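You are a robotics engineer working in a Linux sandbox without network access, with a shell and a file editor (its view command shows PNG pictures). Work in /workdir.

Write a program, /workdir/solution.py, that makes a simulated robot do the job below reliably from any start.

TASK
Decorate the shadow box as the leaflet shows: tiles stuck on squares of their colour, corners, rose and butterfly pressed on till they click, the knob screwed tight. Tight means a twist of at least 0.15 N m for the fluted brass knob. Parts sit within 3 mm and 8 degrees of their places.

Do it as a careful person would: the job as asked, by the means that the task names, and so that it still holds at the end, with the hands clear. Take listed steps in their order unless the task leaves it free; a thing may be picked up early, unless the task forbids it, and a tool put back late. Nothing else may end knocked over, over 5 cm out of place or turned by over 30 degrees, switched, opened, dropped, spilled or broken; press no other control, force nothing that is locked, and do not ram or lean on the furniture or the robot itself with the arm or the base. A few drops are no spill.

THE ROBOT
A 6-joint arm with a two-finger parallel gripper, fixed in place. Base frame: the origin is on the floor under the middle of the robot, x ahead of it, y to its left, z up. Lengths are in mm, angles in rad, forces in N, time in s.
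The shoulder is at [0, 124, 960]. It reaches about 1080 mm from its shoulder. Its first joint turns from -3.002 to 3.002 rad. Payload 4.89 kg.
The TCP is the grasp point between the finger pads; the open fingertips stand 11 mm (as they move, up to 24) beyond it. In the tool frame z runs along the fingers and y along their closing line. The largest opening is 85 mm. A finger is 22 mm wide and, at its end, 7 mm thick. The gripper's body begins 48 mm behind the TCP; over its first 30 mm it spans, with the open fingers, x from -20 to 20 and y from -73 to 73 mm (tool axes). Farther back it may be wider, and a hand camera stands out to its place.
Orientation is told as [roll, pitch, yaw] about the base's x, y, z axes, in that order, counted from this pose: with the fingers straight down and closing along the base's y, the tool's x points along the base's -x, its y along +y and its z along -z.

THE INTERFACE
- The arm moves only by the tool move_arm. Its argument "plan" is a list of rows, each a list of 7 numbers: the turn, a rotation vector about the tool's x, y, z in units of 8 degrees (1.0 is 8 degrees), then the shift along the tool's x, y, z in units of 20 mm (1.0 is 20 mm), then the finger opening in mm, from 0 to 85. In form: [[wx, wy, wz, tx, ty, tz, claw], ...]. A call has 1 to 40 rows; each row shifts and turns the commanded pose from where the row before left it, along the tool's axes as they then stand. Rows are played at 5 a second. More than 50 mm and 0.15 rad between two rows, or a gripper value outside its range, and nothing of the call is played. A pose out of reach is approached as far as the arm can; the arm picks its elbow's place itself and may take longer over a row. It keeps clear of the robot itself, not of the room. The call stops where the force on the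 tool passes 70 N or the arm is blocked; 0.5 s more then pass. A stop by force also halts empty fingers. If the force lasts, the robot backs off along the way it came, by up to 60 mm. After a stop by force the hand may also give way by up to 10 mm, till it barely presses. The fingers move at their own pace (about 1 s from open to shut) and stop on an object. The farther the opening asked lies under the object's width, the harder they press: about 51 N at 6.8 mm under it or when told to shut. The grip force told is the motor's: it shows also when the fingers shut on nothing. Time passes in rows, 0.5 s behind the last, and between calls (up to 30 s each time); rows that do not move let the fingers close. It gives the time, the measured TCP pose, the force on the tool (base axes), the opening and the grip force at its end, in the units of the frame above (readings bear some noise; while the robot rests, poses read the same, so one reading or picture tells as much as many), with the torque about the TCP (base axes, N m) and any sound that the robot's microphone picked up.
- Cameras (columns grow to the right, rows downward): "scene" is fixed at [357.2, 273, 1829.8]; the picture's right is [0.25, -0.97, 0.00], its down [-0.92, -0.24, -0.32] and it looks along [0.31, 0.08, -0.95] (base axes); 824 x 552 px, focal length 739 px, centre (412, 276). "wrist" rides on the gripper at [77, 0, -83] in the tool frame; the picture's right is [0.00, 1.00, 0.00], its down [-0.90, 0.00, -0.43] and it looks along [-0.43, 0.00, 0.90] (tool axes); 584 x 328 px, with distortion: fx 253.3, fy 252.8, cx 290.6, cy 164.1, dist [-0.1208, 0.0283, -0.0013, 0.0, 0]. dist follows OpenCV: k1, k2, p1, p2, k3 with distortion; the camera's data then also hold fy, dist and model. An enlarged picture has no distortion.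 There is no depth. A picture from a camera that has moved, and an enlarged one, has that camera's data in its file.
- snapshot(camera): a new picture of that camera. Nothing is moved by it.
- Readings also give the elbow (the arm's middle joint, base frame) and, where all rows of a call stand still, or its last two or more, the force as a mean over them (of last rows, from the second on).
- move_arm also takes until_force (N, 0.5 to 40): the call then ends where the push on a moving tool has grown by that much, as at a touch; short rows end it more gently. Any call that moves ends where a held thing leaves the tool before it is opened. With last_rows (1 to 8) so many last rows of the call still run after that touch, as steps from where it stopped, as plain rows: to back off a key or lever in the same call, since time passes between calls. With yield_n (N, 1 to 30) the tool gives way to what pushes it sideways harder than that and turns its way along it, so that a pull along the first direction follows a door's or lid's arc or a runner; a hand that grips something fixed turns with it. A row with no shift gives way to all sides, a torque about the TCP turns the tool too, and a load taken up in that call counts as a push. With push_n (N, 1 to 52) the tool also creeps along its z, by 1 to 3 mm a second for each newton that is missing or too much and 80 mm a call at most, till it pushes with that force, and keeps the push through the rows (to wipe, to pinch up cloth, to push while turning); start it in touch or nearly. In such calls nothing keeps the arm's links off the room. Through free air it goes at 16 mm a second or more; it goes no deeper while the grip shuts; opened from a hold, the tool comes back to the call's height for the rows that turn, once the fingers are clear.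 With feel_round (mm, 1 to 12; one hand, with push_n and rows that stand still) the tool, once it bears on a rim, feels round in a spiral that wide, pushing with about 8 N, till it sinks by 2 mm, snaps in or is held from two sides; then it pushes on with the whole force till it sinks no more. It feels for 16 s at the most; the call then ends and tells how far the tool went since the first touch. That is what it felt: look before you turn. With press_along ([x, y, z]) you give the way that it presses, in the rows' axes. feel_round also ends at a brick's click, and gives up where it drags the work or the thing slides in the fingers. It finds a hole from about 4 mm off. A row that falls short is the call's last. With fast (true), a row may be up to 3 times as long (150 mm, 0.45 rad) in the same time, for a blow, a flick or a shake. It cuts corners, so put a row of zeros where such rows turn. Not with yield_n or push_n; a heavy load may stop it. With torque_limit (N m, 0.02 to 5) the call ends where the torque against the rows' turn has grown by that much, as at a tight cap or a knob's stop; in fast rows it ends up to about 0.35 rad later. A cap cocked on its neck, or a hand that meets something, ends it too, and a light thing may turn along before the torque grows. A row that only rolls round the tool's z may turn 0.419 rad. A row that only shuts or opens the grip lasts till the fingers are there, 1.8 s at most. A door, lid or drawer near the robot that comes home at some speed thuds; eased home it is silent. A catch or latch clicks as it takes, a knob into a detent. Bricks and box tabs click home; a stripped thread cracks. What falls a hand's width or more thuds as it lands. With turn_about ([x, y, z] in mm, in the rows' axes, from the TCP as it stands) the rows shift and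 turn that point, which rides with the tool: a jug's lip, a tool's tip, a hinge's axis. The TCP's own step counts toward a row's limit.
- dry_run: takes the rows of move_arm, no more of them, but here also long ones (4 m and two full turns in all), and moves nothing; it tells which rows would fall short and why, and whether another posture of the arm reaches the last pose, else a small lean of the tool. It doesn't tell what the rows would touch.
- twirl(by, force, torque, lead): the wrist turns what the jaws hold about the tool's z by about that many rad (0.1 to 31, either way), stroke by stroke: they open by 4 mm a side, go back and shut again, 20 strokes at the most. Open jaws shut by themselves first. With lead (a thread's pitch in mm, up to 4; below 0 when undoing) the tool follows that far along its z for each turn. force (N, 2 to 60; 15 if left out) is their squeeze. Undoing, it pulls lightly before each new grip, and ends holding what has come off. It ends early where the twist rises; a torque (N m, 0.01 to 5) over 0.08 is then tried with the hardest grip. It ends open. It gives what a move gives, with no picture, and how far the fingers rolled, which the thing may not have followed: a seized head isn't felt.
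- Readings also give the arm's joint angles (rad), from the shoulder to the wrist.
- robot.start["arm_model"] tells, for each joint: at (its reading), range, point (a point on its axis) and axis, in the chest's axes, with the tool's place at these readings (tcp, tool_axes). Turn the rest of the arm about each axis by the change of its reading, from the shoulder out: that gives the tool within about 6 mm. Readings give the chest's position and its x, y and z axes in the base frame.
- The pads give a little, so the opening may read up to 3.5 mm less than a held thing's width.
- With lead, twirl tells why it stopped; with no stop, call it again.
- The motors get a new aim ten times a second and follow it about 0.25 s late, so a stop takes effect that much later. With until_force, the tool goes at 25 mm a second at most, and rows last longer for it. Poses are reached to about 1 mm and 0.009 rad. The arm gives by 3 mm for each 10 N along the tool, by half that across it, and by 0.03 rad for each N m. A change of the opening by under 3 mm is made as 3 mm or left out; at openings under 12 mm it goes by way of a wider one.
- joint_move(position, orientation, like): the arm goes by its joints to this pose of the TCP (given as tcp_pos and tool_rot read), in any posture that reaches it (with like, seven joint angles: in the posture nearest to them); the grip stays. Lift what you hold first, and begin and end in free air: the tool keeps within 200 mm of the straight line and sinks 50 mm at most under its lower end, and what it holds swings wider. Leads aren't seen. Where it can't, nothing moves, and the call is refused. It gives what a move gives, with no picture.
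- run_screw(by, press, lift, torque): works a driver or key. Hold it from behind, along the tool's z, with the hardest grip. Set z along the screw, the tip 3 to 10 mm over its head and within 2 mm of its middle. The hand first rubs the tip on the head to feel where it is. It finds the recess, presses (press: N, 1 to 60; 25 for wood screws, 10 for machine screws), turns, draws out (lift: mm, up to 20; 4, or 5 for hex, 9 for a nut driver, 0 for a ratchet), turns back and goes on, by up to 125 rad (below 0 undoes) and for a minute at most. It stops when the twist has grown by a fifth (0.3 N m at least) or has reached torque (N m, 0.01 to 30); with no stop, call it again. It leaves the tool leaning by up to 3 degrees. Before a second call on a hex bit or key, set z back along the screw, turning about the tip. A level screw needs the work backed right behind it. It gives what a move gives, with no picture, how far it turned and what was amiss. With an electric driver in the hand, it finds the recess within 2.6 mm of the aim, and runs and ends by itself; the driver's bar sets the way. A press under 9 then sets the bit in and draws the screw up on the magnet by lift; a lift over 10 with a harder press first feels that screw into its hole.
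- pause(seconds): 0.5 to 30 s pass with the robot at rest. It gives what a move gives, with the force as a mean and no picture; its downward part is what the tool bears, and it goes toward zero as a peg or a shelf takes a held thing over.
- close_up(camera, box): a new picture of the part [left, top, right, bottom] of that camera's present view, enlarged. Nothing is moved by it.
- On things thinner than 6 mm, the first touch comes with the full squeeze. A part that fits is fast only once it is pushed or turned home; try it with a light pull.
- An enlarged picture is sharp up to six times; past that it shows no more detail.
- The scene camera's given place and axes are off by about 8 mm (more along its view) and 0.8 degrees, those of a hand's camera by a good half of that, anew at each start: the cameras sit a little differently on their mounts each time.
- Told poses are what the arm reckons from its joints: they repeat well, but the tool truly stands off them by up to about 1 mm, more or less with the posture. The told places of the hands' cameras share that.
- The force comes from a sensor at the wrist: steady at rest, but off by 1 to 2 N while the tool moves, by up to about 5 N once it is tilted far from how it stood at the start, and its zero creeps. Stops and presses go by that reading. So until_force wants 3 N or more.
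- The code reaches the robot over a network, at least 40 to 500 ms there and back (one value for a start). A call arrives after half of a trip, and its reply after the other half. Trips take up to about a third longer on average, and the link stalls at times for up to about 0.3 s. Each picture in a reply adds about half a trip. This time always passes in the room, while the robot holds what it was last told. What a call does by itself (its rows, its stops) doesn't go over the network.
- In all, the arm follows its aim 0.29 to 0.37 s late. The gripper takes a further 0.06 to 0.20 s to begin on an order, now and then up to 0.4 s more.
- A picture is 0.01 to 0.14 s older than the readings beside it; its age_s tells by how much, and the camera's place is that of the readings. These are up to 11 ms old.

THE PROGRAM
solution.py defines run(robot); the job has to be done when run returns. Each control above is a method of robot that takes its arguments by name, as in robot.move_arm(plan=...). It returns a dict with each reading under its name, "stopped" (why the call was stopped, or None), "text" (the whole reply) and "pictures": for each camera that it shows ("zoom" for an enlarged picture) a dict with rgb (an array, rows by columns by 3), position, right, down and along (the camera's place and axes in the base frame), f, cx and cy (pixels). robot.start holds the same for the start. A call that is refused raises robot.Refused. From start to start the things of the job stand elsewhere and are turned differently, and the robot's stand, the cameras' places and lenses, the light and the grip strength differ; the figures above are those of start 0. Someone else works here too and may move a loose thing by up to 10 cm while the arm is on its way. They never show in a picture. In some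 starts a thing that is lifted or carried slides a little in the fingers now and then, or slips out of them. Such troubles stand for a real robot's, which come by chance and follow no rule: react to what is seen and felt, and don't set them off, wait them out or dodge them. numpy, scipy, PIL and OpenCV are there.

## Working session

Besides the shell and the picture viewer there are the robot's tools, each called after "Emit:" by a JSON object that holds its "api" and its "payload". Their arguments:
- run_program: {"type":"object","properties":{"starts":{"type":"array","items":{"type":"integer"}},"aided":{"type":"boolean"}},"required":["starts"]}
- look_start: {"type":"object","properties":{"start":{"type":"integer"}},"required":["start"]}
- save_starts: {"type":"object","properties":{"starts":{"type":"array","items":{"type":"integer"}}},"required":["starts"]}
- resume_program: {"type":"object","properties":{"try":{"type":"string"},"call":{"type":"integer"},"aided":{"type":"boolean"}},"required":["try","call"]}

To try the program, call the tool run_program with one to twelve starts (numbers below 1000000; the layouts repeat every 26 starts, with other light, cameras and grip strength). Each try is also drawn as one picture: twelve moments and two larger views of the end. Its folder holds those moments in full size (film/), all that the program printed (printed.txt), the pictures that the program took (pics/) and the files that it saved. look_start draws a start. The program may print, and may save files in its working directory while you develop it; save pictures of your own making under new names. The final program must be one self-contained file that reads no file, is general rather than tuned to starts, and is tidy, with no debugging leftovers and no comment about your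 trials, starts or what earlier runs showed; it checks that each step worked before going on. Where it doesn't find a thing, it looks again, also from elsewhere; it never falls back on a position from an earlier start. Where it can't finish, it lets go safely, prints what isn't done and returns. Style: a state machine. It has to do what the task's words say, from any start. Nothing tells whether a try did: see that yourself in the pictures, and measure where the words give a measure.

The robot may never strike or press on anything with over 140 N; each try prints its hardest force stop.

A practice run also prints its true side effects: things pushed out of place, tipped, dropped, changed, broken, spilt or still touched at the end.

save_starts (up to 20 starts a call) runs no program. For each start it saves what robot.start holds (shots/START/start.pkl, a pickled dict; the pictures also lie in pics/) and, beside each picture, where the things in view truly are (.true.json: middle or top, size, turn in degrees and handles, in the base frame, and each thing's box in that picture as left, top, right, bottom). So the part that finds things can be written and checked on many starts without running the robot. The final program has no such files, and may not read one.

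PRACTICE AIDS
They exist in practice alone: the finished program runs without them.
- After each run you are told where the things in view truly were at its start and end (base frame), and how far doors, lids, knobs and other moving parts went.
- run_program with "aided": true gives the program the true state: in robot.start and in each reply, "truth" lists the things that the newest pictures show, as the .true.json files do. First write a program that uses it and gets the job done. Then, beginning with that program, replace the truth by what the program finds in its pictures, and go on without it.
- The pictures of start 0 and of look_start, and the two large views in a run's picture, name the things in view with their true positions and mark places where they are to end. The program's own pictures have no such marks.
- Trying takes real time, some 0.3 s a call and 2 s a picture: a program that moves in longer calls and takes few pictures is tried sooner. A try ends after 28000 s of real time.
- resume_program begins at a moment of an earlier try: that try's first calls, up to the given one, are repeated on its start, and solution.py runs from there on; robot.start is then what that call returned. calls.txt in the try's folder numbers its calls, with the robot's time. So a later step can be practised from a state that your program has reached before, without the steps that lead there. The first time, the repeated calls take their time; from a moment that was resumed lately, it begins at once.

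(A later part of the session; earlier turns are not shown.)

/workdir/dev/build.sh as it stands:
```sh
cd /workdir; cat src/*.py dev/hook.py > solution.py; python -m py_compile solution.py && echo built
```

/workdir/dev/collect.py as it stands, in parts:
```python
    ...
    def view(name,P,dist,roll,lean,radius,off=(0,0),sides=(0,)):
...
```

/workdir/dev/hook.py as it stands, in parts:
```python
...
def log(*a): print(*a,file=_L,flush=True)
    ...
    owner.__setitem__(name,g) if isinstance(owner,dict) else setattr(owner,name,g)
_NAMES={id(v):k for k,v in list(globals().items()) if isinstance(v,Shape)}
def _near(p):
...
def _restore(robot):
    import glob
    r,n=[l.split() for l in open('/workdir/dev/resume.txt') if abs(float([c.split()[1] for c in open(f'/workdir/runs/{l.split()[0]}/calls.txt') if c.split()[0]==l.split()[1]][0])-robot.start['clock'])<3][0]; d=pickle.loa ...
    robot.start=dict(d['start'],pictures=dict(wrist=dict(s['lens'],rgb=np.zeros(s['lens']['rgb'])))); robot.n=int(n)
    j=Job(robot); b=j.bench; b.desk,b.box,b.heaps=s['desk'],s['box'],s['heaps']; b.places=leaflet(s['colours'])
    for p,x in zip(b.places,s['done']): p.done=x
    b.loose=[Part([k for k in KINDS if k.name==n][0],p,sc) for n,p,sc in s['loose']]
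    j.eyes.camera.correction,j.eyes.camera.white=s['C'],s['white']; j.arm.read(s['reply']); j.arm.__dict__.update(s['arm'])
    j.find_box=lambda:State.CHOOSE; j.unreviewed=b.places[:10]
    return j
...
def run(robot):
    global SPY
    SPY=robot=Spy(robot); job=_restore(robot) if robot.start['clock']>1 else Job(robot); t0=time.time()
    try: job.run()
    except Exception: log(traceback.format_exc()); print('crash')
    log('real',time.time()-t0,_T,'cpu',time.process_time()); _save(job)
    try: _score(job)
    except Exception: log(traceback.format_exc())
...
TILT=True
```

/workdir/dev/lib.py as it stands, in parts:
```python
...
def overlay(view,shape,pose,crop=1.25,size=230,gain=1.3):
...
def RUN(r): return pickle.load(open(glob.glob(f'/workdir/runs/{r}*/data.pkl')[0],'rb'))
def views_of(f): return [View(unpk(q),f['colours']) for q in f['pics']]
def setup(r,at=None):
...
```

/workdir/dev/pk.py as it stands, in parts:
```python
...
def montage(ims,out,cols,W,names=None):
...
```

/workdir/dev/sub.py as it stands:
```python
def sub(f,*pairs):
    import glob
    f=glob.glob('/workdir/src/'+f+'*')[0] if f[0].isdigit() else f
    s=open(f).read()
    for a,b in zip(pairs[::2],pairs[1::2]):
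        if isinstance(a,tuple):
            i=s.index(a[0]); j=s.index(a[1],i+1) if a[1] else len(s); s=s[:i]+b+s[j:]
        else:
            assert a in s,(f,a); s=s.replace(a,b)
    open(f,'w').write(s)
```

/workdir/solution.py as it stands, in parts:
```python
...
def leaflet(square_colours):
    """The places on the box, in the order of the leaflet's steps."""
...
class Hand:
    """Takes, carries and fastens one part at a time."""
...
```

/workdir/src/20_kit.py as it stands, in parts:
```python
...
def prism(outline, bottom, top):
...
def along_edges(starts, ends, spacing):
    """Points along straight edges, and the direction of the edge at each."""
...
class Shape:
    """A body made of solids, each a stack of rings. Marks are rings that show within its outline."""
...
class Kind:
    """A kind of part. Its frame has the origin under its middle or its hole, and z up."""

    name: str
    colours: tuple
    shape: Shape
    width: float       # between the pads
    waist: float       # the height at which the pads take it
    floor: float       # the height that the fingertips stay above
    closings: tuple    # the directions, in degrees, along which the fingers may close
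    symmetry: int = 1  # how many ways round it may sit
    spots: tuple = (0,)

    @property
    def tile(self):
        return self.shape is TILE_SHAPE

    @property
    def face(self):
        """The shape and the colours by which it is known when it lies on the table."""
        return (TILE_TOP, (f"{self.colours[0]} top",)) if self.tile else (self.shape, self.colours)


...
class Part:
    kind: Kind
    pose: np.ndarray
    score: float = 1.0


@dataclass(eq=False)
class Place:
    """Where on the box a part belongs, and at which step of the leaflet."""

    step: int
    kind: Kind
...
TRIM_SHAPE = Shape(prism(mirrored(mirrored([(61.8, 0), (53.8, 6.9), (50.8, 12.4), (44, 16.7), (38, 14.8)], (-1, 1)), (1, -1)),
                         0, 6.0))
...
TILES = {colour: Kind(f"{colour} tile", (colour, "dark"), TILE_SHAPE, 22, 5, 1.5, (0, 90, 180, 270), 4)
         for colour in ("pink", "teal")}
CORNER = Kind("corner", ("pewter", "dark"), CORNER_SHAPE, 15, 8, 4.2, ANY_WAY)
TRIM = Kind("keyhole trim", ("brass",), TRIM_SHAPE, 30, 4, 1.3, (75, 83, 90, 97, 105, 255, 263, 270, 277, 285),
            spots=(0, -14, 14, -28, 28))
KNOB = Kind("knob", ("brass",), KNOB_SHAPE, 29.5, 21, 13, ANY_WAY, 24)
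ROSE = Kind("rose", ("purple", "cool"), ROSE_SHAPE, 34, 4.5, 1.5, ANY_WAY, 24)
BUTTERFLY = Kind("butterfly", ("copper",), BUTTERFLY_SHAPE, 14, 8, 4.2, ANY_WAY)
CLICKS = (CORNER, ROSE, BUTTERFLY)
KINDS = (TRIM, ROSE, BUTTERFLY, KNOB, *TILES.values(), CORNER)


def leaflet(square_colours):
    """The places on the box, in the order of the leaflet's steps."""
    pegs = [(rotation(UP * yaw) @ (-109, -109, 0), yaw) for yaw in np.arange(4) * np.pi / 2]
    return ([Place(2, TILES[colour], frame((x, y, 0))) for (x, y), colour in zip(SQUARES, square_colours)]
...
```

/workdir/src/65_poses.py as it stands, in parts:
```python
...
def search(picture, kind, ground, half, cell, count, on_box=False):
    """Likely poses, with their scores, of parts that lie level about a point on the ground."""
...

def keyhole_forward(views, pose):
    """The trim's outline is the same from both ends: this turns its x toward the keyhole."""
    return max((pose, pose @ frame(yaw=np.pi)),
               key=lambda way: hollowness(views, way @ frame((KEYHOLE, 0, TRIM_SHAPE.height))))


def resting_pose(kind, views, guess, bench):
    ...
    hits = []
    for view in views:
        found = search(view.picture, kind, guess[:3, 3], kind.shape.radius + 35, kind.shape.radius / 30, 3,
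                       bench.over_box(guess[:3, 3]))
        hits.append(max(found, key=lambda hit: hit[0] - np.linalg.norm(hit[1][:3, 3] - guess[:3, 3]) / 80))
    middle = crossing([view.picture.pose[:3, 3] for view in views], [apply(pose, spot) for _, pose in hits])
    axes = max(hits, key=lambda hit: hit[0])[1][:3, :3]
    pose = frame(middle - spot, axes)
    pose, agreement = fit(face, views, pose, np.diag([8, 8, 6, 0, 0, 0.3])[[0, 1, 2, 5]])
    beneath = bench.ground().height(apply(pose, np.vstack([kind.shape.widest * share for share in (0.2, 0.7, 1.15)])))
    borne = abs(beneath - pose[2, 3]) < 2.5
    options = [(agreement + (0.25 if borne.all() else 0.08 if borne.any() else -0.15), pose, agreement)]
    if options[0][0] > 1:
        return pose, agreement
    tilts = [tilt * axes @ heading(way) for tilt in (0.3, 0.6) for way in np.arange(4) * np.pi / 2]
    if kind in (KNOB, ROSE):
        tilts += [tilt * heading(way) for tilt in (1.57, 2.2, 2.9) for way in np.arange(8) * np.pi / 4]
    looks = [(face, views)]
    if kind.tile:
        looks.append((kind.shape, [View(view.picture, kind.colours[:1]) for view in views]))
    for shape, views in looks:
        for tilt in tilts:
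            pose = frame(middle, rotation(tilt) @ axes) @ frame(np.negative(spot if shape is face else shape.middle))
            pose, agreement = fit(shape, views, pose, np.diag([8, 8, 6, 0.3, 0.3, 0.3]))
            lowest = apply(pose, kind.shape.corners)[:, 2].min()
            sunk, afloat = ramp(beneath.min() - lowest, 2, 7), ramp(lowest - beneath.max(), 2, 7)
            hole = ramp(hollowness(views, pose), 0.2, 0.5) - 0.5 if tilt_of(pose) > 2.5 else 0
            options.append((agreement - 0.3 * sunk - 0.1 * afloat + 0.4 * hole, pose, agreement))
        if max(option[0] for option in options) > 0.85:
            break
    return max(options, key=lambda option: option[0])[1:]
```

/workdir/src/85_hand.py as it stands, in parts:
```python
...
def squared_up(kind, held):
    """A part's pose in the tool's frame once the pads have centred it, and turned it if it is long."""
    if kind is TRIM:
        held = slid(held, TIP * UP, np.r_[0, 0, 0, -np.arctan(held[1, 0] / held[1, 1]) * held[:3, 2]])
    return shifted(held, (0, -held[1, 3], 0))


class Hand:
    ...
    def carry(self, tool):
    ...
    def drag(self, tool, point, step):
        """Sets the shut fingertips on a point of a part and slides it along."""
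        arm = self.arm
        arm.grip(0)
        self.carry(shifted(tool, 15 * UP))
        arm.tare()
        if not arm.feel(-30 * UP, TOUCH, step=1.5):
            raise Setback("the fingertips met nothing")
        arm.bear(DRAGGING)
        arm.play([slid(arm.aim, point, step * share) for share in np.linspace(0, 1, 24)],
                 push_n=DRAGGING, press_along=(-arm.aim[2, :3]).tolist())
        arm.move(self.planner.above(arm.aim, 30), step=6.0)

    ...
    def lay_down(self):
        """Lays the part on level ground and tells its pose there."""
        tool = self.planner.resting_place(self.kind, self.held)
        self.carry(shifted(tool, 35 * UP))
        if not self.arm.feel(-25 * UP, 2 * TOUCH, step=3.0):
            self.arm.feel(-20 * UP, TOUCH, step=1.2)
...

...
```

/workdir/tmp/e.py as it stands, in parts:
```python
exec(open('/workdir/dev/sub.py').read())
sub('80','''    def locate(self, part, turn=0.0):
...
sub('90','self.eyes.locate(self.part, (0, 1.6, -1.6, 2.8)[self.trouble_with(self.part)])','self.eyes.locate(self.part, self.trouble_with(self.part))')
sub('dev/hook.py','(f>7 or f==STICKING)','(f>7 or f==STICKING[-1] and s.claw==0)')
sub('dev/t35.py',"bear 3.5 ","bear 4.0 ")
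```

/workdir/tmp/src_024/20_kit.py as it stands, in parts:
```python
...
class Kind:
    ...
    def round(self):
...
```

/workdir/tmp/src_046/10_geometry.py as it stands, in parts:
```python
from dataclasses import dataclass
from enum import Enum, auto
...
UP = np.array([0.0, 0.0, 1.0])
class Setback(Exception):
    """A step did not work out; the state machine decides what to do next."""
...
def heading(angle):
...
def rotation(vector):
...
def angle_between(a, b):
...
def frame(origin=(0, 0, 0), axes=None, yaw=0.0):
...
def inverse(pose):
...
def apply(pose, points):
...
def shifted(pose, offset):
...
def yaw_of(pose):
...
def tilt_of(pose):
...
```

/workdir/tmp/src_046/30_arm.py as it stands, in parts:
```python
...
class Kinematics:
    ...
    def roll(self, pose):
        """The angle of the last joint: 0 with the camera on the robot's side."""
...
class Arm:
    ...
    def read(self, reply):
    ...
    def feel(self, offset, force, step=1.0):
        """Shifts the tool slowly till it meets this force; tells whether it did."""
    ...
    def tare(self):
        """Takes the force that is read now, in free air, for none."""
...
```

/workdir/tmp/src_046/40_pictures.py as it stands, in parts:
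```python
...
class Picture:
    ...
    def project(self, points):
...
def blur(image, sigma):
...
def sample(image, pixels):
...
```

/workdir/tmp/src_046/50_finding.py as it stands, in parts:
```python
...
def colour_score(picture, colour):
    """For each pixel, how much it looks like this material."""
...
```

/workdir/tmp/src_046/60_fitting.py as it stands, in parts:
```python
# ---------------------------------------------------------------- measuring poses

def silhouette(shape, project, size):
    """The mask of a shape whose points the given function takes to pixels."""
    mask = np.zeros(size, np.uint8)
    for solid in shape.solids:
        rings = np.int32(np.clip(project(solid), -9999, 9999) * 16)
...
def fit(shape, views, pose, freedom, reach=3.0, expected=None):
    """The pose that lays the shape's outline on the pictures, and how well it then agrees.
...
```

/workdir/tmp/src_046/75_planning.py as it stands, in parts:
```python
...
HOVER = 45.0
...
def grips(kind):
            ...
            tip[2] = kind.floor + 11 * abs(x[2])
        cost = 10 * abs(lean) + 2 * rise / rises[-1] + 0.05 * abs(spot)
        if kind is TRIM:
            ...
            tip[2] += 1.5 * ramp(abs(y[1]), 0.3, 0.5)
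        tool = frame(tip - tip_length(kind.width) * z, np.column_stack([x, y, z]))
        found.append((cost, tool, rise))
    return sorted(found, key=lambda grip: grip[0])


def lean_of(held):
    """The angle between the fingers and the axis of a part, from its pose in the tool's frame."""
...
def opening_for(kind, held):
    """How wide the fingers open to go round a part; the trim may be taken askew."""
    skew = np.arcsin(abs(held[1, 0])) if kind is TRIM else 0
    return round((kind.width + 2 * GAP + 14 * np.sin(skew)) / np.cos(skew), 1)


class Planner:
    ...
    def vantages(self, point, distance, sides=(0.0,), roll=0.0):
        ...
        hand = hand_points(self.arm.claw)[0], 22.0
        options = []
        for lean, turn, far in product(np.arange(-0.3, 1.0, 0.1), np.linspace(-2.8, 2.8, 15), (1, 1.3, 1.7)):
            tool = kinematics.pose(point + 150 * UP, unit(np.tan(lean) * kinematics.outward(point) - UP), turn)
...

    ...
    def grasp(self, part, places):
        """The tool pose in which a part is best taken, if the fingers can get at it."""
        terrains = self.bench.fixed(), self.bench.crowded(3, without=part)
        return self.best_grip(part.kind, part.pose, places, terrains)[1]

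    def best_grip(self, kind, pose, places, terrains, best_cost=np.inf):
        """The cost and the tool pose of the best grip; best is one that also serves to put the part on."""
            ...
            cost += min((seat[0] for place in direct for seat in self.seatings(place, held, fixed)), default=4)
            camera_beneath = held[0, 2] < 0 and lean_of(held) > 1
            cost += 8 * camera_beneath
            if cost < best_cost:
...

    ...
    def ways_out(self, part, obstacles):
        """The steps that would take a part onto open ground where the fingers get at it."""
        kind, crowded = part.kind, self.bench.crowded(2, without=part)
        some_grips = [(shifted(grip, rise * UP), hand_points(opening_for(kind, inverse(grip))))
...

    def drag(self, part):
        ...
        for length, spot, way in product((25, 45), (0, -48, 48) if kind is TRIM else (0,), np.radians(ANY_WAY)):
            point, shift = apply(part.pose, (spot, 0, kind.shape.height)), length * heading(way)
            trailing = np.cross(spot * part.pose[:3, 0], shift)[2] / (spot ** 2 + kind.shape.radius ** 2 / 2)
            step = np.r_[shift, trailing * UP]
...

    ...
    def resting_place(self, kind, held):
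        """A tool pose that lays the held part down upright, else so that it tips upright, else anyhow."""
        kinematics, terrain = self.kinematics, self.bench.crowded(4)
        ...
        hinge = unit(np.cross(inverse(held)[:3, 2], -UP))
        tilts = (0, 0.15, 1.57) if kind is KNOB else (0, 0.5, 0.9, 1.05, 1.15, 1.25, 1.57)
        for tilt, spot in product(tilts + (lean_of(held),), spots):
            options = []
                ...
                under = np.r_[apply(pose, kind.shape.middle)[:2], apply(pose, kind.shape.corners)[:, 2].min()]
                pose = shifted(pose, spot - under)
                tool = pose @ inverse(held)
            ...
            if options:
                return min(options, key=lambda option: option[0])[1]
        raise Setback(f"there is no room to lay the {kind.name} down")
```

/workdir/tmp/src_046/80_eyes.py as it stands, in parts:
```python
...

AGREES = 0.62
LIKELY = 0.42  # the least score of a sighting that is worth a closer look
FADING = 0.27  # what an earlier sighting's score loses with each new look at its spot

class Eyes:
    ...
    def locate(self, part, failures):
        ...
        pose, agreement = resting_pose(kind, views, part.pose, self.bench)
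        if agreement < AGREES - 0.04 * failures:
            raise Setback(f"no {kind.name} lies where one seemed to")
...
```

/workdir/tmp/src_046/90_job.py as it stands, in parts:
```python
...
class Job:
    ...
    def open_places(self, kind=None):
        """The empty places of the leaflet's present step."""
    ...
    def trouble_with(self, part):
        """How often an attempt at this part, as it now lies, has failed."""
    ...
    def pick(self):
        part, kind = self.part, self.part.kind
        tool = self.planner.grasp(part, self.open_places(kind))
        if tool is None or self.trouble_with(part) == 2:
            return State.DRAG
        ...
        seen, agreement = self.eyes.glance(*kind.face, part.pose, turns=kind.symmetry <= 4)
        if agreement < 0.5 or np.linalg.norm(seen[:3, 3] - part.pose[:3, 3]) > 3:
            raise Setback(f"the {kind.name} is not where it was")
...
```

View /workdir/tmp/a.png

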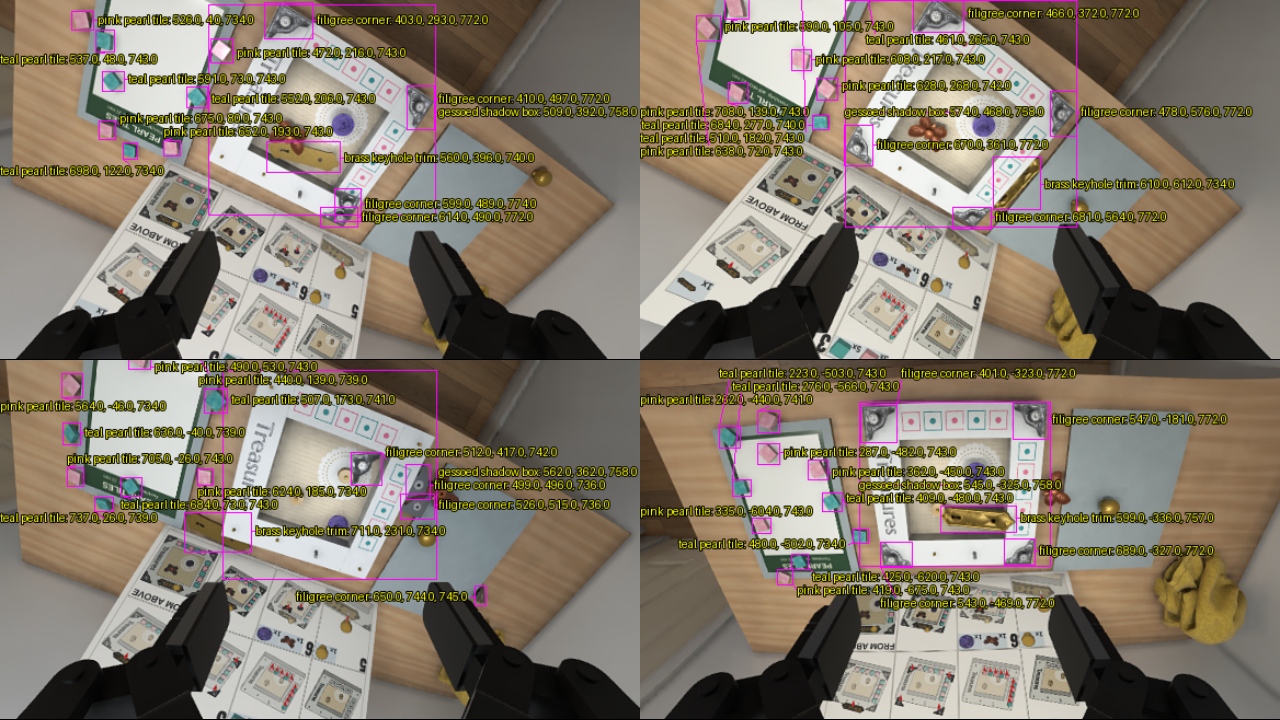

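```bash
cd /workdir; cat > dev/ov2.py <<'E'
exec(open('/workdir/dev/lib.py').read())
size=int(sys.argv[1]); ims=[];names=[]
for a in sys.argv[2:]:
    r,idx=a.split(':'); d=RUN(r)
    for i in map(int,idx.split(',')):
        f=d['fits'][i]; v=views_of(f)[0]
        ims.append(overlay(v,globals()[f['shape']],f['pose'],1.4,size,1.2)); names.append(f"{r[-3:]} {i} {f['agree']:.2f}")
montage(ims,'tmp/a.png',1500//size,0,names)
E
python dev/ov2.py 250 048_start302:8,12,14,36,119,97,72 048_start303:73,48 048_start300:49 048_start301:58,21
```

```text
(no output)
```

View /workdir/tmp/a.png

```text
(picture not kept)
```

```bash
cd /workdir; cat > dev/t45.py <<'E'
exec(open('/workdir/dev/lib.py').read())
import multiprocessing as mp,collections
def relief0(views,shape,pose):
    ring=shape.widest
    rim=along_edges(ring,np.roll(ring,1,axis=0),1.0)[0]
    pts=apply(pose,np.array([rim*(s,s,1) for s in (0.55,0.65,0.75,0.85)]))
    out=[]
    for v in views:
        light=sample(blur(colour_score(v.picture,'light'),1.5),v.picture.project(pts))
        out.append(np.median(abs(np.diff(light,axis=0))))
    return max(out)
def go(r):
    d=RUN(r); out=[]
    for i,f in enumerate(d['fits']):
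        if f.get('kind') in('corner','keyhole trim','butterfly') and f['agree']>0.5:
            out.append((f['kind'],f['truth']['tilt']>90 if f['truth'] else None,relief0(views_of(f),globals()[f['shape']],f['pose']),r[:3]+'/'+r[-3:]+':%d'%i))
    return out
S=collections.defaultdict(list)
with mp.Pool(2) as p:
    for o in p.map(go,[r.split('/')[-1] for r in sorted(glob.glob('/workdir/runs/04[068]*')+glob.glob('/workdir/runs/035*'))]):
        for k,t,v,n in o: S[k,t].append((round(float(v),3),n))
for k in S: s=sorted(S[k]); print(k,len(s),s[:4],s[len(s)//2][0],s[-3:])
E
python dev/t45.py
```

```text
('corner', False) 231 [(0.095, '048/301:22'), (0.097, '048/302:19'), (0.101, '046/272:93'), (0.101, '048/302:16')] 0.14 [(0.213, '046/272:102'), (0.214, '035/186:110'), (0.221, '035/184:116')]
('keyhole trim', False) 100 [(0.074, '046/280:137'), (0.087, '048/303:42'), (0.089, '048/301:56'), (0.09, '040/263:121')] 0.113 [(0.184, '048/301:62'), (0.184, '048/301:66'), (0.185, '048/301:59')]
('butterfly', None) 57 [(0.014, '048/302:119'), (0.021, '048/302:121'), (0.066, '048/301:86'), (0.066, '048/301:92')] 0.08 [(0.093, '046/279:134'), (0.095, '046/282:134'), (0.098, '046/033:134')]
('keyhole trim', True) 56 [(0.013, '040/196:133'), (0.013, '040/196:139'), (0.013, '048/302:72'), (0.014, '040/196:142')] 0.016 [(0.022, '040/196:152'), (0.023, '040/196:137'), (0.023, '040/196:173')]
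('butterfly', False) 1 [(0.086, '046/272:144')] 0.086 [(0.086, '046/272:144')]
('corner', True) 23 [(0.005, '048/302:46'), (0.005, '048/302:52'), (0.006, '048/302:27'), (0.007, '048/302:14')] 0.009 [(0.016, '048/302:60'), (0.032, '048/302:54'), (0.034, '048/302:33')]
('keyhole trim', None) 8 [(0.011, '048/302:73'), (0.017, '048/302:84'), (0.018, '048/302:90'), (0.026, '048/302:77')] 0.03 [(0.031, '048/302:75'), (0.035, '048/302:83'), (0.036, '048/302:80')]
```

```bash
cd /workdir; grep "fit\[7[469]\]" runs/048_start303/log.txt | cut -c1-120; grep -B1 "fit\[7[469]\]" runs/048_start303/log.txt | grep grasp; python - <<'E'
exec(open('dev/sub.py').read())
sub('10','from dataclasses import dataclass','from dataclasses import dataclass, replace')
sub('20','''    spots: tuple = (0,)

''','''    spots: tuple = (0,)
    underside: Shape = None  # given for a kind that lies on its face

''','''if self.tile else (self.shape, self.colours)''','''if self.tile else (self.underside or self.shape, self.colours)''',
'''    score: float = 1.0

''','''    score: float = 1.0

    @property
    def form(self):
        """Its kind, as it has to be handled the way it lies."""
        return UPTURNED.get(self.kind, self.kind) if tilt_of(self.pose) > 2 else self.kind

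''','''KINDS = (TRIM, ROSE, BUTTERFLY, KNOB, *TILES.values(), CORNER)
''','''KINDS = (TRIM, ROSE, BUTTERFLY, KNOB, *TILES.values(), CORNER)
UPTURNED = {kind: replace(kind, underside=Shape(prism(kind.shape.widest[:, :2], 0, 0.6)), **grip) for kind, grip in (
    (CORNER, dict(width=37.5, waist=11, floor=1.5, closings=(45, 225), spots=(-6,))),
    (BUTTERFLY, dict(width=55, waist=14, floor=1.5, closings=(0, 180))),
    (TRIM, {}))}
''')
sub('65','''def keyhole_forward(views, pose):''','''def relief(views, shape, pose):
    """How much the brightness varies within a flat part's outline: a face is embossed, an underside plain."""
    rim = along_edges(shape.widest, np.roll(shape.widest, 1, axis=0), 1.0)[0]
    rings = apply(pose, np.array([rim * (share, share, 1) for share in (0.55, 0.65, 0.75, 0.85)]))
    lights = [sample(blur(colour_score(view.picture, "light"), 1.5), view.picture.project(rings)) for view in views]
    return max(np.median(abs(np.diff(light, axis=0))) for light in lights)


def upturned_pose(kind, views, pose):
    """The pose, and the agreement, of a flat part whose underside shows where its face seemed to be."""
    level = frame(apply(pose, kind.shape.widest[0, 2] * UP), yaw=yaw_of(pose))
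    return max((fit(UPTURNED[kind].underside, views, level @ frame(axes=rotation(np.pi * heading(axis))), ANYHOW)
                for axis in np.arange(3) * np.pi / 4), key=lambda found: found[1])


def keyhole_forward(views, pose):''','''np.diag([8, 8, 6, 0, 0, 0.3])[[0, 1, 2, 5]]''','ANYHOW[[0, 1, 2, 5]]','''pose, np.diag([8, 8, 6, 0.3, 0.3, 0.3]))''','pose, ANYHOW)')
sub('60','''measuring poses

''','''measuring poses

ANYHOW = np.diag([8, 8, 6, 0.3, 0.3, 0.3])  # the freedom of a part that may lie in any way


''')
sub('80','''        if agreement < AGREES - 0.04 * failures:''','''        if kind in UPTURNED and relief(views, kind.shape, pose) < PLAIN:
            pose, agreement = upturned_pose(kind, views, pose)
        if agreement < AGREES - 0.04 * failures:''','''AGREES = 0.62
''','''AGREES = 0.62
PLAIN = 0.045
''')
sub('75','''        cost = 10 * abs(lean) + 2 * rise''','''        if kind.underside:
            z[2], tip[2] = -z[2], kind.shape.height - tip[2]
        cost = 10 * angle_between(z, -UP) + 2 * rise''','''z, np.column_stack([x, y, z]))
        found''','''z, np.column_stack([np.cross(y, z), y, z]))
        found''','self.best_grip(part.kind, part.pose','self.best_grip(part.form, part.pose',
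'kind, crowded = part.kind, self.bench','kind, crowded = part.form, self.bench',
'''        if kind is TRIM:
            cost += 16''','''        if kind.shape is TRIM_SHAPE:
            cost += 16''','''held[1, 0])) if kind is TRIM else 0''','''held[1, 0])) if kind.shape is TRIM_SHAPE else 0''',
'''            point, shift = apply(part.pose, (spot, 0, kind.shape.height)), length * heading(way)
''','''            point, shift = apply(part.pose, (spot, 0, top)), length * heading(way)
''','''        options = []
        for length, spot, way''','''        top, options = kind.shape.height * (tilt_of(part.pose) < 2), []
        for length, spot, way''')
sub('85','''    if kind is TRIM:
        held = slid''','''    if kind.shape is TRIM_SHAPE:
        held = slid''','''shifted(tool, 15 * UP))
        arm.tare()
        if not arm.feel(-30 * UP''','''shifted(tool, 20 * UP))
        arm.tare()
        if not arm.feel(-35 * UP''')
sub('90','''        part, kind = self.part, self.part.kind
        tool = self.planner.grasp(part, self.open_places(kind))''','''        part, kind = self.part, self.part.form
        tool = self.planner.grasp(part, self.open_places(part.kind))''')
s=open('dev/hook.py').read()
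if 'UNDER' not in s:
    s=s.replace("_NAMES={id(v)","CORNER_UNDER,BUTTERFLY_UNDER,TRIM_UNDER=[k.underside for k in UPTURNED.values()]\n_NAMES={id(v)"); open('dev/hook.py','w').write(s)
E
cat > dev/t46.py <<'E'
exec(open('/workdir/dev/lib.py').read())
import multiprocessing as mp,re
def go(a):
    r,i=a; at=int(re.search(r'locate\[%d\] #(\d+)'%i,open(f'/workdir/runs/{r}/log.txt').read()).group(1))
    d,arm,b,pl=setup(r,at); f=d['fits'][i]; kind=[k for k in KINDS if k.name==f['kind']][0]; vs=views_of(f)
    p,a=upturned_pose(kind,vs,f['pose']); t=f['truth']
    part=min([q for q in b.loose if q.kind is kind],key=lambda q:np.linalg.norm(q.pose[:3,3]-p[:3,3])); part.pose=p
    s=f'{r} {i} {kind.name} a {a:.2f} tilt {np.degrees(tilt_of(p)):.0f} {apply(inverse(b.desk),p[:3,3]).round()} '+(str((apply(p,kind.shape.middle)-t['centre']).round(1)) if t else '')
    g=pl.grasp(part,[])
    if g is None: return s+' no grasp'
    held=inverse(g)@p; b.loose.remove(part); t0=time.time(); tool=pl.resting_place(part.form,held)
    return s+' lean %.0f; lay tilt %.0f tool %.0f (%.0fs)'%(np.degrees(lean_of(held)),np.degrees(tilt_of(tool@held)),180-np.degrees(tilt_of(tool)),time.time()-t0)
with mp.Pool(2) as p:
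    for o in p.map(go,[('048_start302',i) for i in (12,14,33,36,60,72,119)]+[('048_start300',49)]+[('040_start196',i) for i in (133,134,142)]): print(o)
E
python dev/t46.py
```

```text
   fit[74] #612 BUTTERFLY_SHAPE agree 0.39 d(tool) [ 0.17 -0.3   0.  ] [ 0.  -0.  -0.5] 
   fit[76] #623 BUTTERFLY_SHAPE agree 0.39 d(tool) [ 0.23 -0.31 -0.  ] [ 0.   0.  -0.1] 
   fit[79] #645 BUTTERFLY_SHAPE agree 0.41 d(tool) [ 0.4  -0.54  0.  ] [ 0.   0.  -0.4] 
   grasp open 23.0 lean 0 tooltilt 11 roll -1.8 slack 306
   grasp open 23.0 lean 0 tooltilt 11 roll -1.8 slack 307
   grasp open 23.0 lean 0 tooltilt 11 roll -1.8 slack 313
048_start302 12 corner a 0.74 tilt 179 [-53. 172.  12.] [-1.2 -0.6 -0.3] no grasp
048_start302 14 corner a 0.88 tilt 179 [ 24. 224.  20.] [-1.1 -0.5  0. ] lean 145; lay tilt 90 tool 55 (1s)
048_start302 33 corner a 0.96 tilt 177 [ 64. 246.  19.] [ 0.4 -1.2 -0.2] lean 150; lay tilt 90 tool 60 (0s)
048_start302 36 corner a 0.97 tilt 178 [ 87. 283.  20.] [-0.5 -0.7 -0.2] lean 145; lay tilt 90 tool 55 (1s)
048_start302 60 corner a 0.65 tilt 176 [-90. 156.  12.] [-1.1 -0.6  0.6] no grasp
048_start302 72 keyhole trim a 0.71 tilt 177 [124.  18.   8.] [-1.1  0.1  0.8] no grasp
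048_start302 119 butterfly a 0.83 tilt 179 [-94. 195.  20.]  lean 150; lay tilt 90 tool 60 (0s)
048_start300 49 keyhole trim a 0.93 tilt 180 [ 25. -11.  14.] [0.7 0.  0.3] no grasp
040_start196 133 keyhole trim a 0.99 tilt 179 [ 19. 196.  16.] [ 1.2  0.4 -0.2] lean 150; lay tilt 90 tool 60 (0s)
040_start196 134 keyhole trim a 1.00 tilt 179 [ 19. 197.  16.] [1.7 0.6 0.1] lean 150; lay tilt 90 tool 60 (0s)
040_start196 142 keyhole trim a 0.99 tilt 179 [-13. 187.  16.] [ 1.   0.4 -0.3] lean 150; lay tilt 90 tool 60 (0s)
```

```bash
cd /workdir; python - <<'E'
exec(open('dev/sub.py').read())
sub('75','''camera_beneath = held[0, 2] < 0 and lean_of(held) > 1
''','''camera_beneath = held[0, 2] < 0 and lean_of(held) > 1 and not kind.underside
''','''        """A tool pose that lays the held part down upright, else so that it tips upright, else anyhow."""''',
'''        """The lowest tool pose for laying the held part down upright, else so that it tips upright, else anyhow."""''',
'''        tilts = (0, 0.15, 1.57) if kind is KNOB else (0, 0.5, 0.9, 1.05, 1.15, 1.25, 1.57)
        for tilt, spot in product(tilts + (lean_of(held),), spots):''',
'''        tipping = [(0, 0.15)] if kind is KNOB else product((0, 12, 24), (0.5, 0.9, 1.05, 1.15, 1.25))
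        for (gap, tilt), spot in product([(0, 0), *tipping, (0, 1.57), (0, lean_of(held))], spots):''',
'''pose = shifted(pose, spot - under)''','''pose = shifted(pose, spot + gap * UP - under)''',
'''                return min(options, key=lambda option: option[0])[1]
        raise Setback(f"there is no room''','''                return shifted(min(options, key=lambda option: option[0])[1], (2 if gap else -10) * UP)
        raise Setback(f"there is no room''')
sub('85','''        self.carry(shifted(tool, 35 * UP))
        if not self.arm.feel''','''        self.carry(shifted(tool, HOVER * UP))
        if not self.arm.feel''')
sub('90','''        if tool is None or self.trouble_with(part) == 2:''','''        failures = self.trouble_with(part)
        if tool is None or failures == 2:''','''if agreement < 0.5 or np.linalg.norm(seen''','''if agreement < (0.35 if failures else 0.5) or np.linalg.norm(seen''')
E
sed -i "s/    return s+' lean %.0f; lay/    s+=' gap %.0f'%b.ground().room(apply(tool@held,kind.shape.corners)).min()\n&/" dev/t46.py; python dev/t46.py | grep lean; grep -n "LOCATE\|SEARCH" runs/040_start196/log.txt | sed -n 20,24p; grep -B1 "locate\[33\]\|locate\[119\]" runs/048_start302/log.txt | grep LOC; cat dev/resume.txt | tail -3
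```

```text
048_start302 14 corner a 0.88 tilt 179 [ 24. 224.  20.] [-1.1 -0.5  0. ] gap -10 lean 140; lay tilt 90 tool 50 (2s)
048_start302 33 corner a 0.96 tilt 177 [ 64. 246.  19.] [ 0.4 -1.2 -0.2] gap 14 lean 130; lay tilt 72 tool 58 (1s)
048_start302 36 corner a 0.97 tilt 178 [ 87. 283.  20.] [-0.5 -0.7 -0.2] gap 14 lean 130; lay tilt 72 tool 58 (1s)
048_start302 119 butterfly a 0.83 tilt 179 [-94. 195.  20.]  gap -10 lean 150; lay tilt 150 tool 0 (1s)
040_start196 133 keyhole trim a 0.99 tilt 179 [ 19. 196.  16.] [ 1.2  0.4 -0.2] gap -10 lean 150; lay tilt 90 tool 60 (1s)
040_start196 134 keyhole trim a 1.00 tilt 179 [ 19. 197.  16.] [1.7 0.6 0.1] gap -10 lean 150; lay tilt 90 tool 60 (1s)
040_start196 142 keyhole trim a 0.99 tilt 179 [-13. 187.  16.] [ 1.   0.4 -0.3] gap -10 lean 135; lay tilt 72 tool 63 (1s)
308:LOCATE #710 keyhole trim
313:LOCATE #718 keyhole trim
320:LOCATE #733 keyhole trim
326:LOCATE #744 keyhole trim
333:LOCATE #759 keyhole trim
LOCATE #310 corner
LOCATE #1118 butterfly
035_start182 708
035_start184 570
```

```bash
cd /workdir; python - <<'E'
exec(open('dev/sub.py').read())
sub('75','''        tipping = [(0, 0.15)] if kind is KNOB else product((0, 12, 24), (0.5, 0.9, 1.05, 1.15, 1.25))
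        for (gap, tilt), spot in product([(0, 0), *tipping, (0, 1.57), (0, lean_of(held))], spots):''',
'''        gaps, slants = ((0,), (0.15,)) if kind is KNOB else ((0, 12, 24), (0.5, 0.9, 1.05, 1.15, 1.25))
        ways = [(0, 0), *product(gaps, slants), *product(gaps, (1.57,)), (0, lean_of(held))]
        for (gap, tilt), spot in product(ways, spots):''')
sub('dev/hook.py',"b.places=leaflet(s['colours'])\n","b.places=leaflet(s['colours']) if len(s['done'])==18 else leaflet(['pink']*10)[-len(s['done']):]\n","j.unreviewed=b.places[:10]","j.unreviewed=[p for p in b.places if p.kind.tile]")
E
printf '040_start196 710\n048_start302 310\n048_start302 1118\n' >> dev/resume.txt; sh dev/build.sh; printf '\nCAP=700; TILT=False\n' >> solution.py
```

```text
built
```

Emit:
{"api": "resume_program", "payload": {"try": "040_start196", "call": 710, "aided": true}}

```text
start 196: the program ran to its end; ended at 1194 s after 5 calls; force stops 0; side effects: none; picture: runs/049_start196/film.png
truly, at the start (base frame, mm): gessoed shadow box middle [510.0, 391.0, 758.0], turned -92.0 degrees; teal pearl tile middle [404.0, 135.0, 743.0], turned 13.0 degrees; pink pearl tile middle [652.0, 193.0, 743.0], turned -68.0 degrees; teal pearl tile middle [591.0, 73.0, 743.0], turned -32.0 degrees; pink pearl tile middle [526.0, 4.0, 734.0], turned 27.0 degrees; teal pearl tile middle [698.0, 122.0, 734.0], turned 7.0 degrees; pink pearl tile middle [415.0, 45.0, 743.0], turned 33.0 degrees; teal pearl tile middle [552.0, 206.0, 743.0], turned 62.0 degrees; pink pearl tile middle [472.0, 216.0, 743.0], turned 168.0 degrees; teal pearl tile middle [537.0, 48.0, 743.0], turned 9.0 degrees; pink pearl tile middle [675.0, 80.0, 743.0], turned 6.0 degrees; filigree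 corner middle [439.0, 735.0, 744.0], turned -90.0 degrees; filigree corner middle [439.0, 677.0, 744.0], turned 0.0 degrees; filigree corner middle [550.0, 829.0, 736.0], turned -76.0 degrees; filigree corner middle [476.0, 613.0, 744.0], turned 173.0 degrees; brass keyhole trim middle [606.0, 726.0, 742.0], turned 164.0 degrees
truly, at the end (base frame, mm): gessoed shadow box middle [509.0, 391.0, 758.0], turned -92.0 degrees; teal pearl tile middle [408.0, 424.0, 770.0], turned 88.0 degrees; pink pearl tile middle [405.0, 335.0, 771.0], turned -92.0 degrees; teal pearl tile middle [512.0, 494.0, 771.0], turned -2.0 degrees; pink pearl tile middle [541.0, 494.0, 771.0], turned 88.0 degrees; teal pearl tile middle [406.0, 362.0, 770.0], turned 88.0 degrees; pink pearl tile middle [406.0, 394.0, 770.0], turned 89.0 degrees; teal pearl tile middle [572.0, 492.0, 770.0], turned 88.0 degrees; pink pearl tile middle [482.0, 495.0, 770.0], turned 178.0 degrees; teal pearl tile middle [452.0, 496.0, 771.0], turned -1.0 degrees; pink pearl tile middle [409.0, 453.0, 771.0], turned 88.0 degrees; filigree corner middle [410.0, 496.0, 772.0], turned -90.0 degrees; filigree corner middle [404.0, 292.0, 772.0], turned -2.0 degrees; filigree corner middle [608.0, 286.0, 772.0], turned 89.0 degrees; filigree corner middle [614.0, 490.0, 772.0], turned 179.0 degrees; brass keyhole trim middle [559.0, 595.0, 742.0], turned -133.0 degrees
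crash
SCORE ['teal 2.2/0/0', 'keyh 215.4/41/180']
```

Emit:
{"api": "resume_program", "payload": {"try": "048_start302", "call": 310, "aided": true}}

```text
start 302: the program ran to its end; ended at 903 s after 96 calls; force stops 0; side effects: none; picture: runs/050_start302/film.png
truly, at the start (base frame, mm): gessoed shadow box middle [562.0, 362.0, 758.0], turned -86.0 degrees; teal pearl tile middle [507.0, 173.0, 742.0], turned 57.0 degrees; pink pearl tile middle [624.0, 185.0, 734.0], turned 102.0 degrees; teal pearl tile middle [684.0, 74.0, 743.0], turned -40.0 degrees; pink pearl tile middle [706.0, -25.0, 743.0], turned 87.0 degrees; teal pearl tile middle [737.0, 26.0, 740.0], turned 100.0 degrees; pink pearl tile middle [490.0, 54.0, 743.0], turned -95.0 degrees; teal pearl tile middle [443.0, 56.0, 740.0], turned -152.0 degrees; pink pearl tile middle [441.0, 139.0, 739.0], turned 54.0 degrees; teal pearl tile middle [637.0, -39.0, 739.0], turned 150.0 degrees; pink pearl tile middle [564.0, -46.0, 734.0], turned 61.0 degrees; filigree corner middle [428.0, 739.0, 737.0], turned 87.0 degrees; filigree corner middle [469.0, 664.0, 744.0], turned -141.0 degrees; filigree corner middle [623.0, 782.0, 736.0], turned 59.0 degrees; filigree corner middle [643.0, 557.0, 744.0], turned -97.0 degrees; brass keyhole trim middle [799.0, 672.0, 734.0], turned 43.0 degrees
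truly, at the end (base frame, mm): gessoed shadow box middle [562.0, 362.0, 758.0], turned -86.0 degrees; teal pearl tile middle [507.0, 173.0, 742.0], turned 57.0 degrees; pink pearl tile middle [624.0, 185.0, 734.0], turned 102.0 degrees; teal pearl tile middle [684.0, 74.0, 743.0], turned -40.0 degrees; pink pearl tile middle [706.0, -25.0, 743.0], turned 87.0 degrees; teal pearl tile middle [737.0, 26.0, 740.0], turned 100.0 degrees; pink pearl tile middle [490.0, 54.0, 743.0], turned -95.0 degrees; teal pearl tile middle [443.0, 56.0, 740.0], turned -152.0 degrees; pink pearl tile middle [441.0, 139.0, 739.0], turned 54.0 degrees; teal pearl tile middle [637.0, -39.0, 739.0], turned 150.0 degrees; pink pearl tile middle [564.0, -46.0, 734.0], turned 61.0 degrees; filigree corner middle [505.0, 409.0, 757.0], turned 29.0 degrees; filigree corner middle [586.0, 595.0, 744.0], turned 51.0 degrees; filigree corner middle [526.0, 516.0, 736.0], turned -90.0 degrees; filigree corner middle [499.0, 496.0, 736.0], turned -51.0 degrees; brass keyhole trim middle [799.0, 672.0, 734.0], turned 43.0 degrees
LOCATE: no corner lies where one seemed to
crash
SCORE ['corn 69.2/-35/180', 'corn 160.5/-25/46', 'corn 218.6/65/46', 'corn 143.6/-86/180', 'keyh 333.7/-129/0']
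```

```bash
cd /workdir; for r in 049_start196 050_start302; do grep -B3 "Error" runs/$r/log.txt | tail -4 | cut -c1-200; done; python dev/t44.py 050 all
```

```text
  File "solution.py", line 2031, in g
    if time.time()-_T0>CAP: raise RuntimeError('real time cap')
                            ^^^^^^^^^^^^^^^^^^^^^^^^^^^^^^^^^^^
RuntimeError: real time cap
  File "solution.py", line 2031, in g
    if time.time()-_T0>CAP: raise RuntimeError('real time cap')
                            ^^^^^^^^^^^^^^^^^^^^^^^^^^^^^^^^^^^
RuntimeError: real time cap
050_start302
[0 (-81,52,12) a.37 t21/46] !locate [1 (63,246,17) a.81 t1/180] lay [3 (-18,248,17) a.76 t5/180] lay [5 (-18,245,17) a.71 t1/180] lay [7 (-19,252,17) a.74 t2/180] lay [9 (-16,249,17) a.72 t2/180]
```

```bash
cd /workdir; sed -n '5,32p' runs/050_start302/log.txt | grep -v "LOCATE\|LAY_DOWN" | cut -c1-140; python - <<'E'
import cv2,numpy as np,glob
fs=sorted(glob.glob('/workdir/runs/050_start302/film/*.png'))[-6:]; print([f.split('/')[-1] for f in fs])
ims=[cv2.resize(cv2.imread(f),(480,300)) for f in fs]
cv2.imwrite('/workdir/tmp/a.png',np.vstack([np.hstack(ims[:3]),np.hstack(ims[3:])]))
E
```

```text
   survey #318 corn(-88,54)1.02 pink(32,-166)0.89 rose(-146,206)0.88 pink(117,-377)0.87 keyh(205,320)0.86 butt(-80,431)0.85 corn(71,251)0.84
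   locate[1] #322 corner agree 0.81 [652.9 595.4 746.9] yaw -46 tilt 1.4 | truth d [-0.1  -0.93  8.17] yaw -90.4 tilt 180
   grasp open 24.0 lean 130 tooltilt 50 roll 2.2 slack 208
   fit[2] #325 CORNER_UNDER agree 0.99 d(tool) [-0.34  0.67 -0.4 ] [ 0. -0. -0.] | truth d [ 0.27 -1.07  5.24] yaw -0.6 tilt 180
   took w 36.7 [-3.7   0.   16.94]
   locate[3] #340 corner agree 0.76 [570.7 598.  746.8] yaw -38 tilt 4.9 | truth d [-0.08 -0.9   7.46] yaw -89.1 tilt 180
   grasp open 24.0 lean 130 tooltilt 50 roll 2.1 slack 256
   fit[4] #343 CORNER_UNDER agree 0.92 d(tool) [-0.16  0.42 -0.19] [-0.  0.  0.] | truth d [-0.3  -0.63  4.79] yaw 0.4 tilt 180
   took w 36.7 [-3.79  0.   17.19]
   locate[5] #357 corner agree 0.71 [570.9 594.4 746.9] yaw -38 tilt 1.0 | truth d [-0.21 -0.37  8.18] yaw -89.9 tilt 180
   grasp open 24.0 lean 130 tooltilt 49 roll 2.0 slack 259
   fit[6] #360 CORNER_UNDER agree 0.85 d(tool) [-0.08  0.46 -0.1 ] [-0.1  0.   0.1] | truth d [ 0.01 -0.28  5.38] yaw -0.2 tilt 180
   took w 36.7 [-4.25  0.   17.  ]
   locate[7] #375 corner agree 0.74 [570.  601.5 746.7] yaw -42 tilt 1.5 | truth d [0.06 0.01 7.9 ] yaw -89.7 tilt 180
   grasp open 24.0 lean 130 tooltilt 50 roll 2.2 slack 260
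   fit[8] #378 CORNER_UNDER agree 0.92 d(tool) [-0.3   0.33 -0.36] [ 0.  0. -0.] | truth d [ 0.15 -0.24  4.9 ] yaw 0.1 tilt 180
   took w 36.7 [-3.56  0.   16.93]
   locate[9] #392 corner agree 0.72 [573.  598.8 747.1] yaw -44 tilt 2.1 | truth d [-0.9  -0.05  8.26] yaw -89.2 tilt 180
   grasp open 24.0 lean 130 tooltilt 49 roll 2.2 slack 263
['06_302s.png', '07_377s.png', '08_524s.png', '09_723s.png', '10_813s.png', '11_903s.png']
```

View /workdir/tmp/a.png

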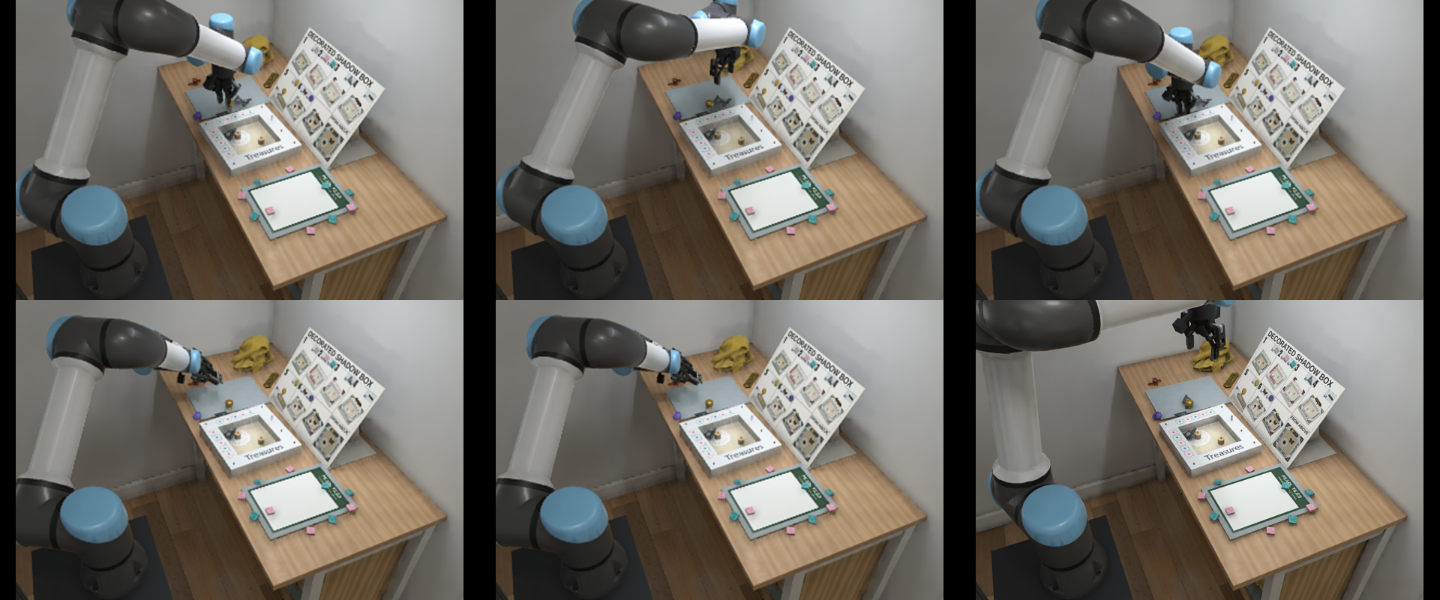

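```bash
cd /workdir; sed -i 's/^    global SPY$/    global SPY,_T0; _T0=time.time()/' dev/hook.py; cat > dev/flip.py <<'E'

CAP=100; TILT=False
_lg=Hand.let_go
def _l(s,*a):
    if s.held is not None and s.kind.underside:
        p=s.arm.pose@s.held; SPY.close_up(camera='wrist',box=[170,130,410,265]); t=_near(apply(p,s.kind.shape.middle))
        log('   RELEASE planned %.0f tool %.0f'%(np.degrees(tilt_of(p)),180-np.degrees(tilt_of(s.arm.pose))),t and (t['tilt'],t['foot_top_z']))
    return _lg(s,*a)
Hand.let_go=_l
E
sh dev/build.sh; cat dev/flip.py >> solution.py
```

```text
built
```

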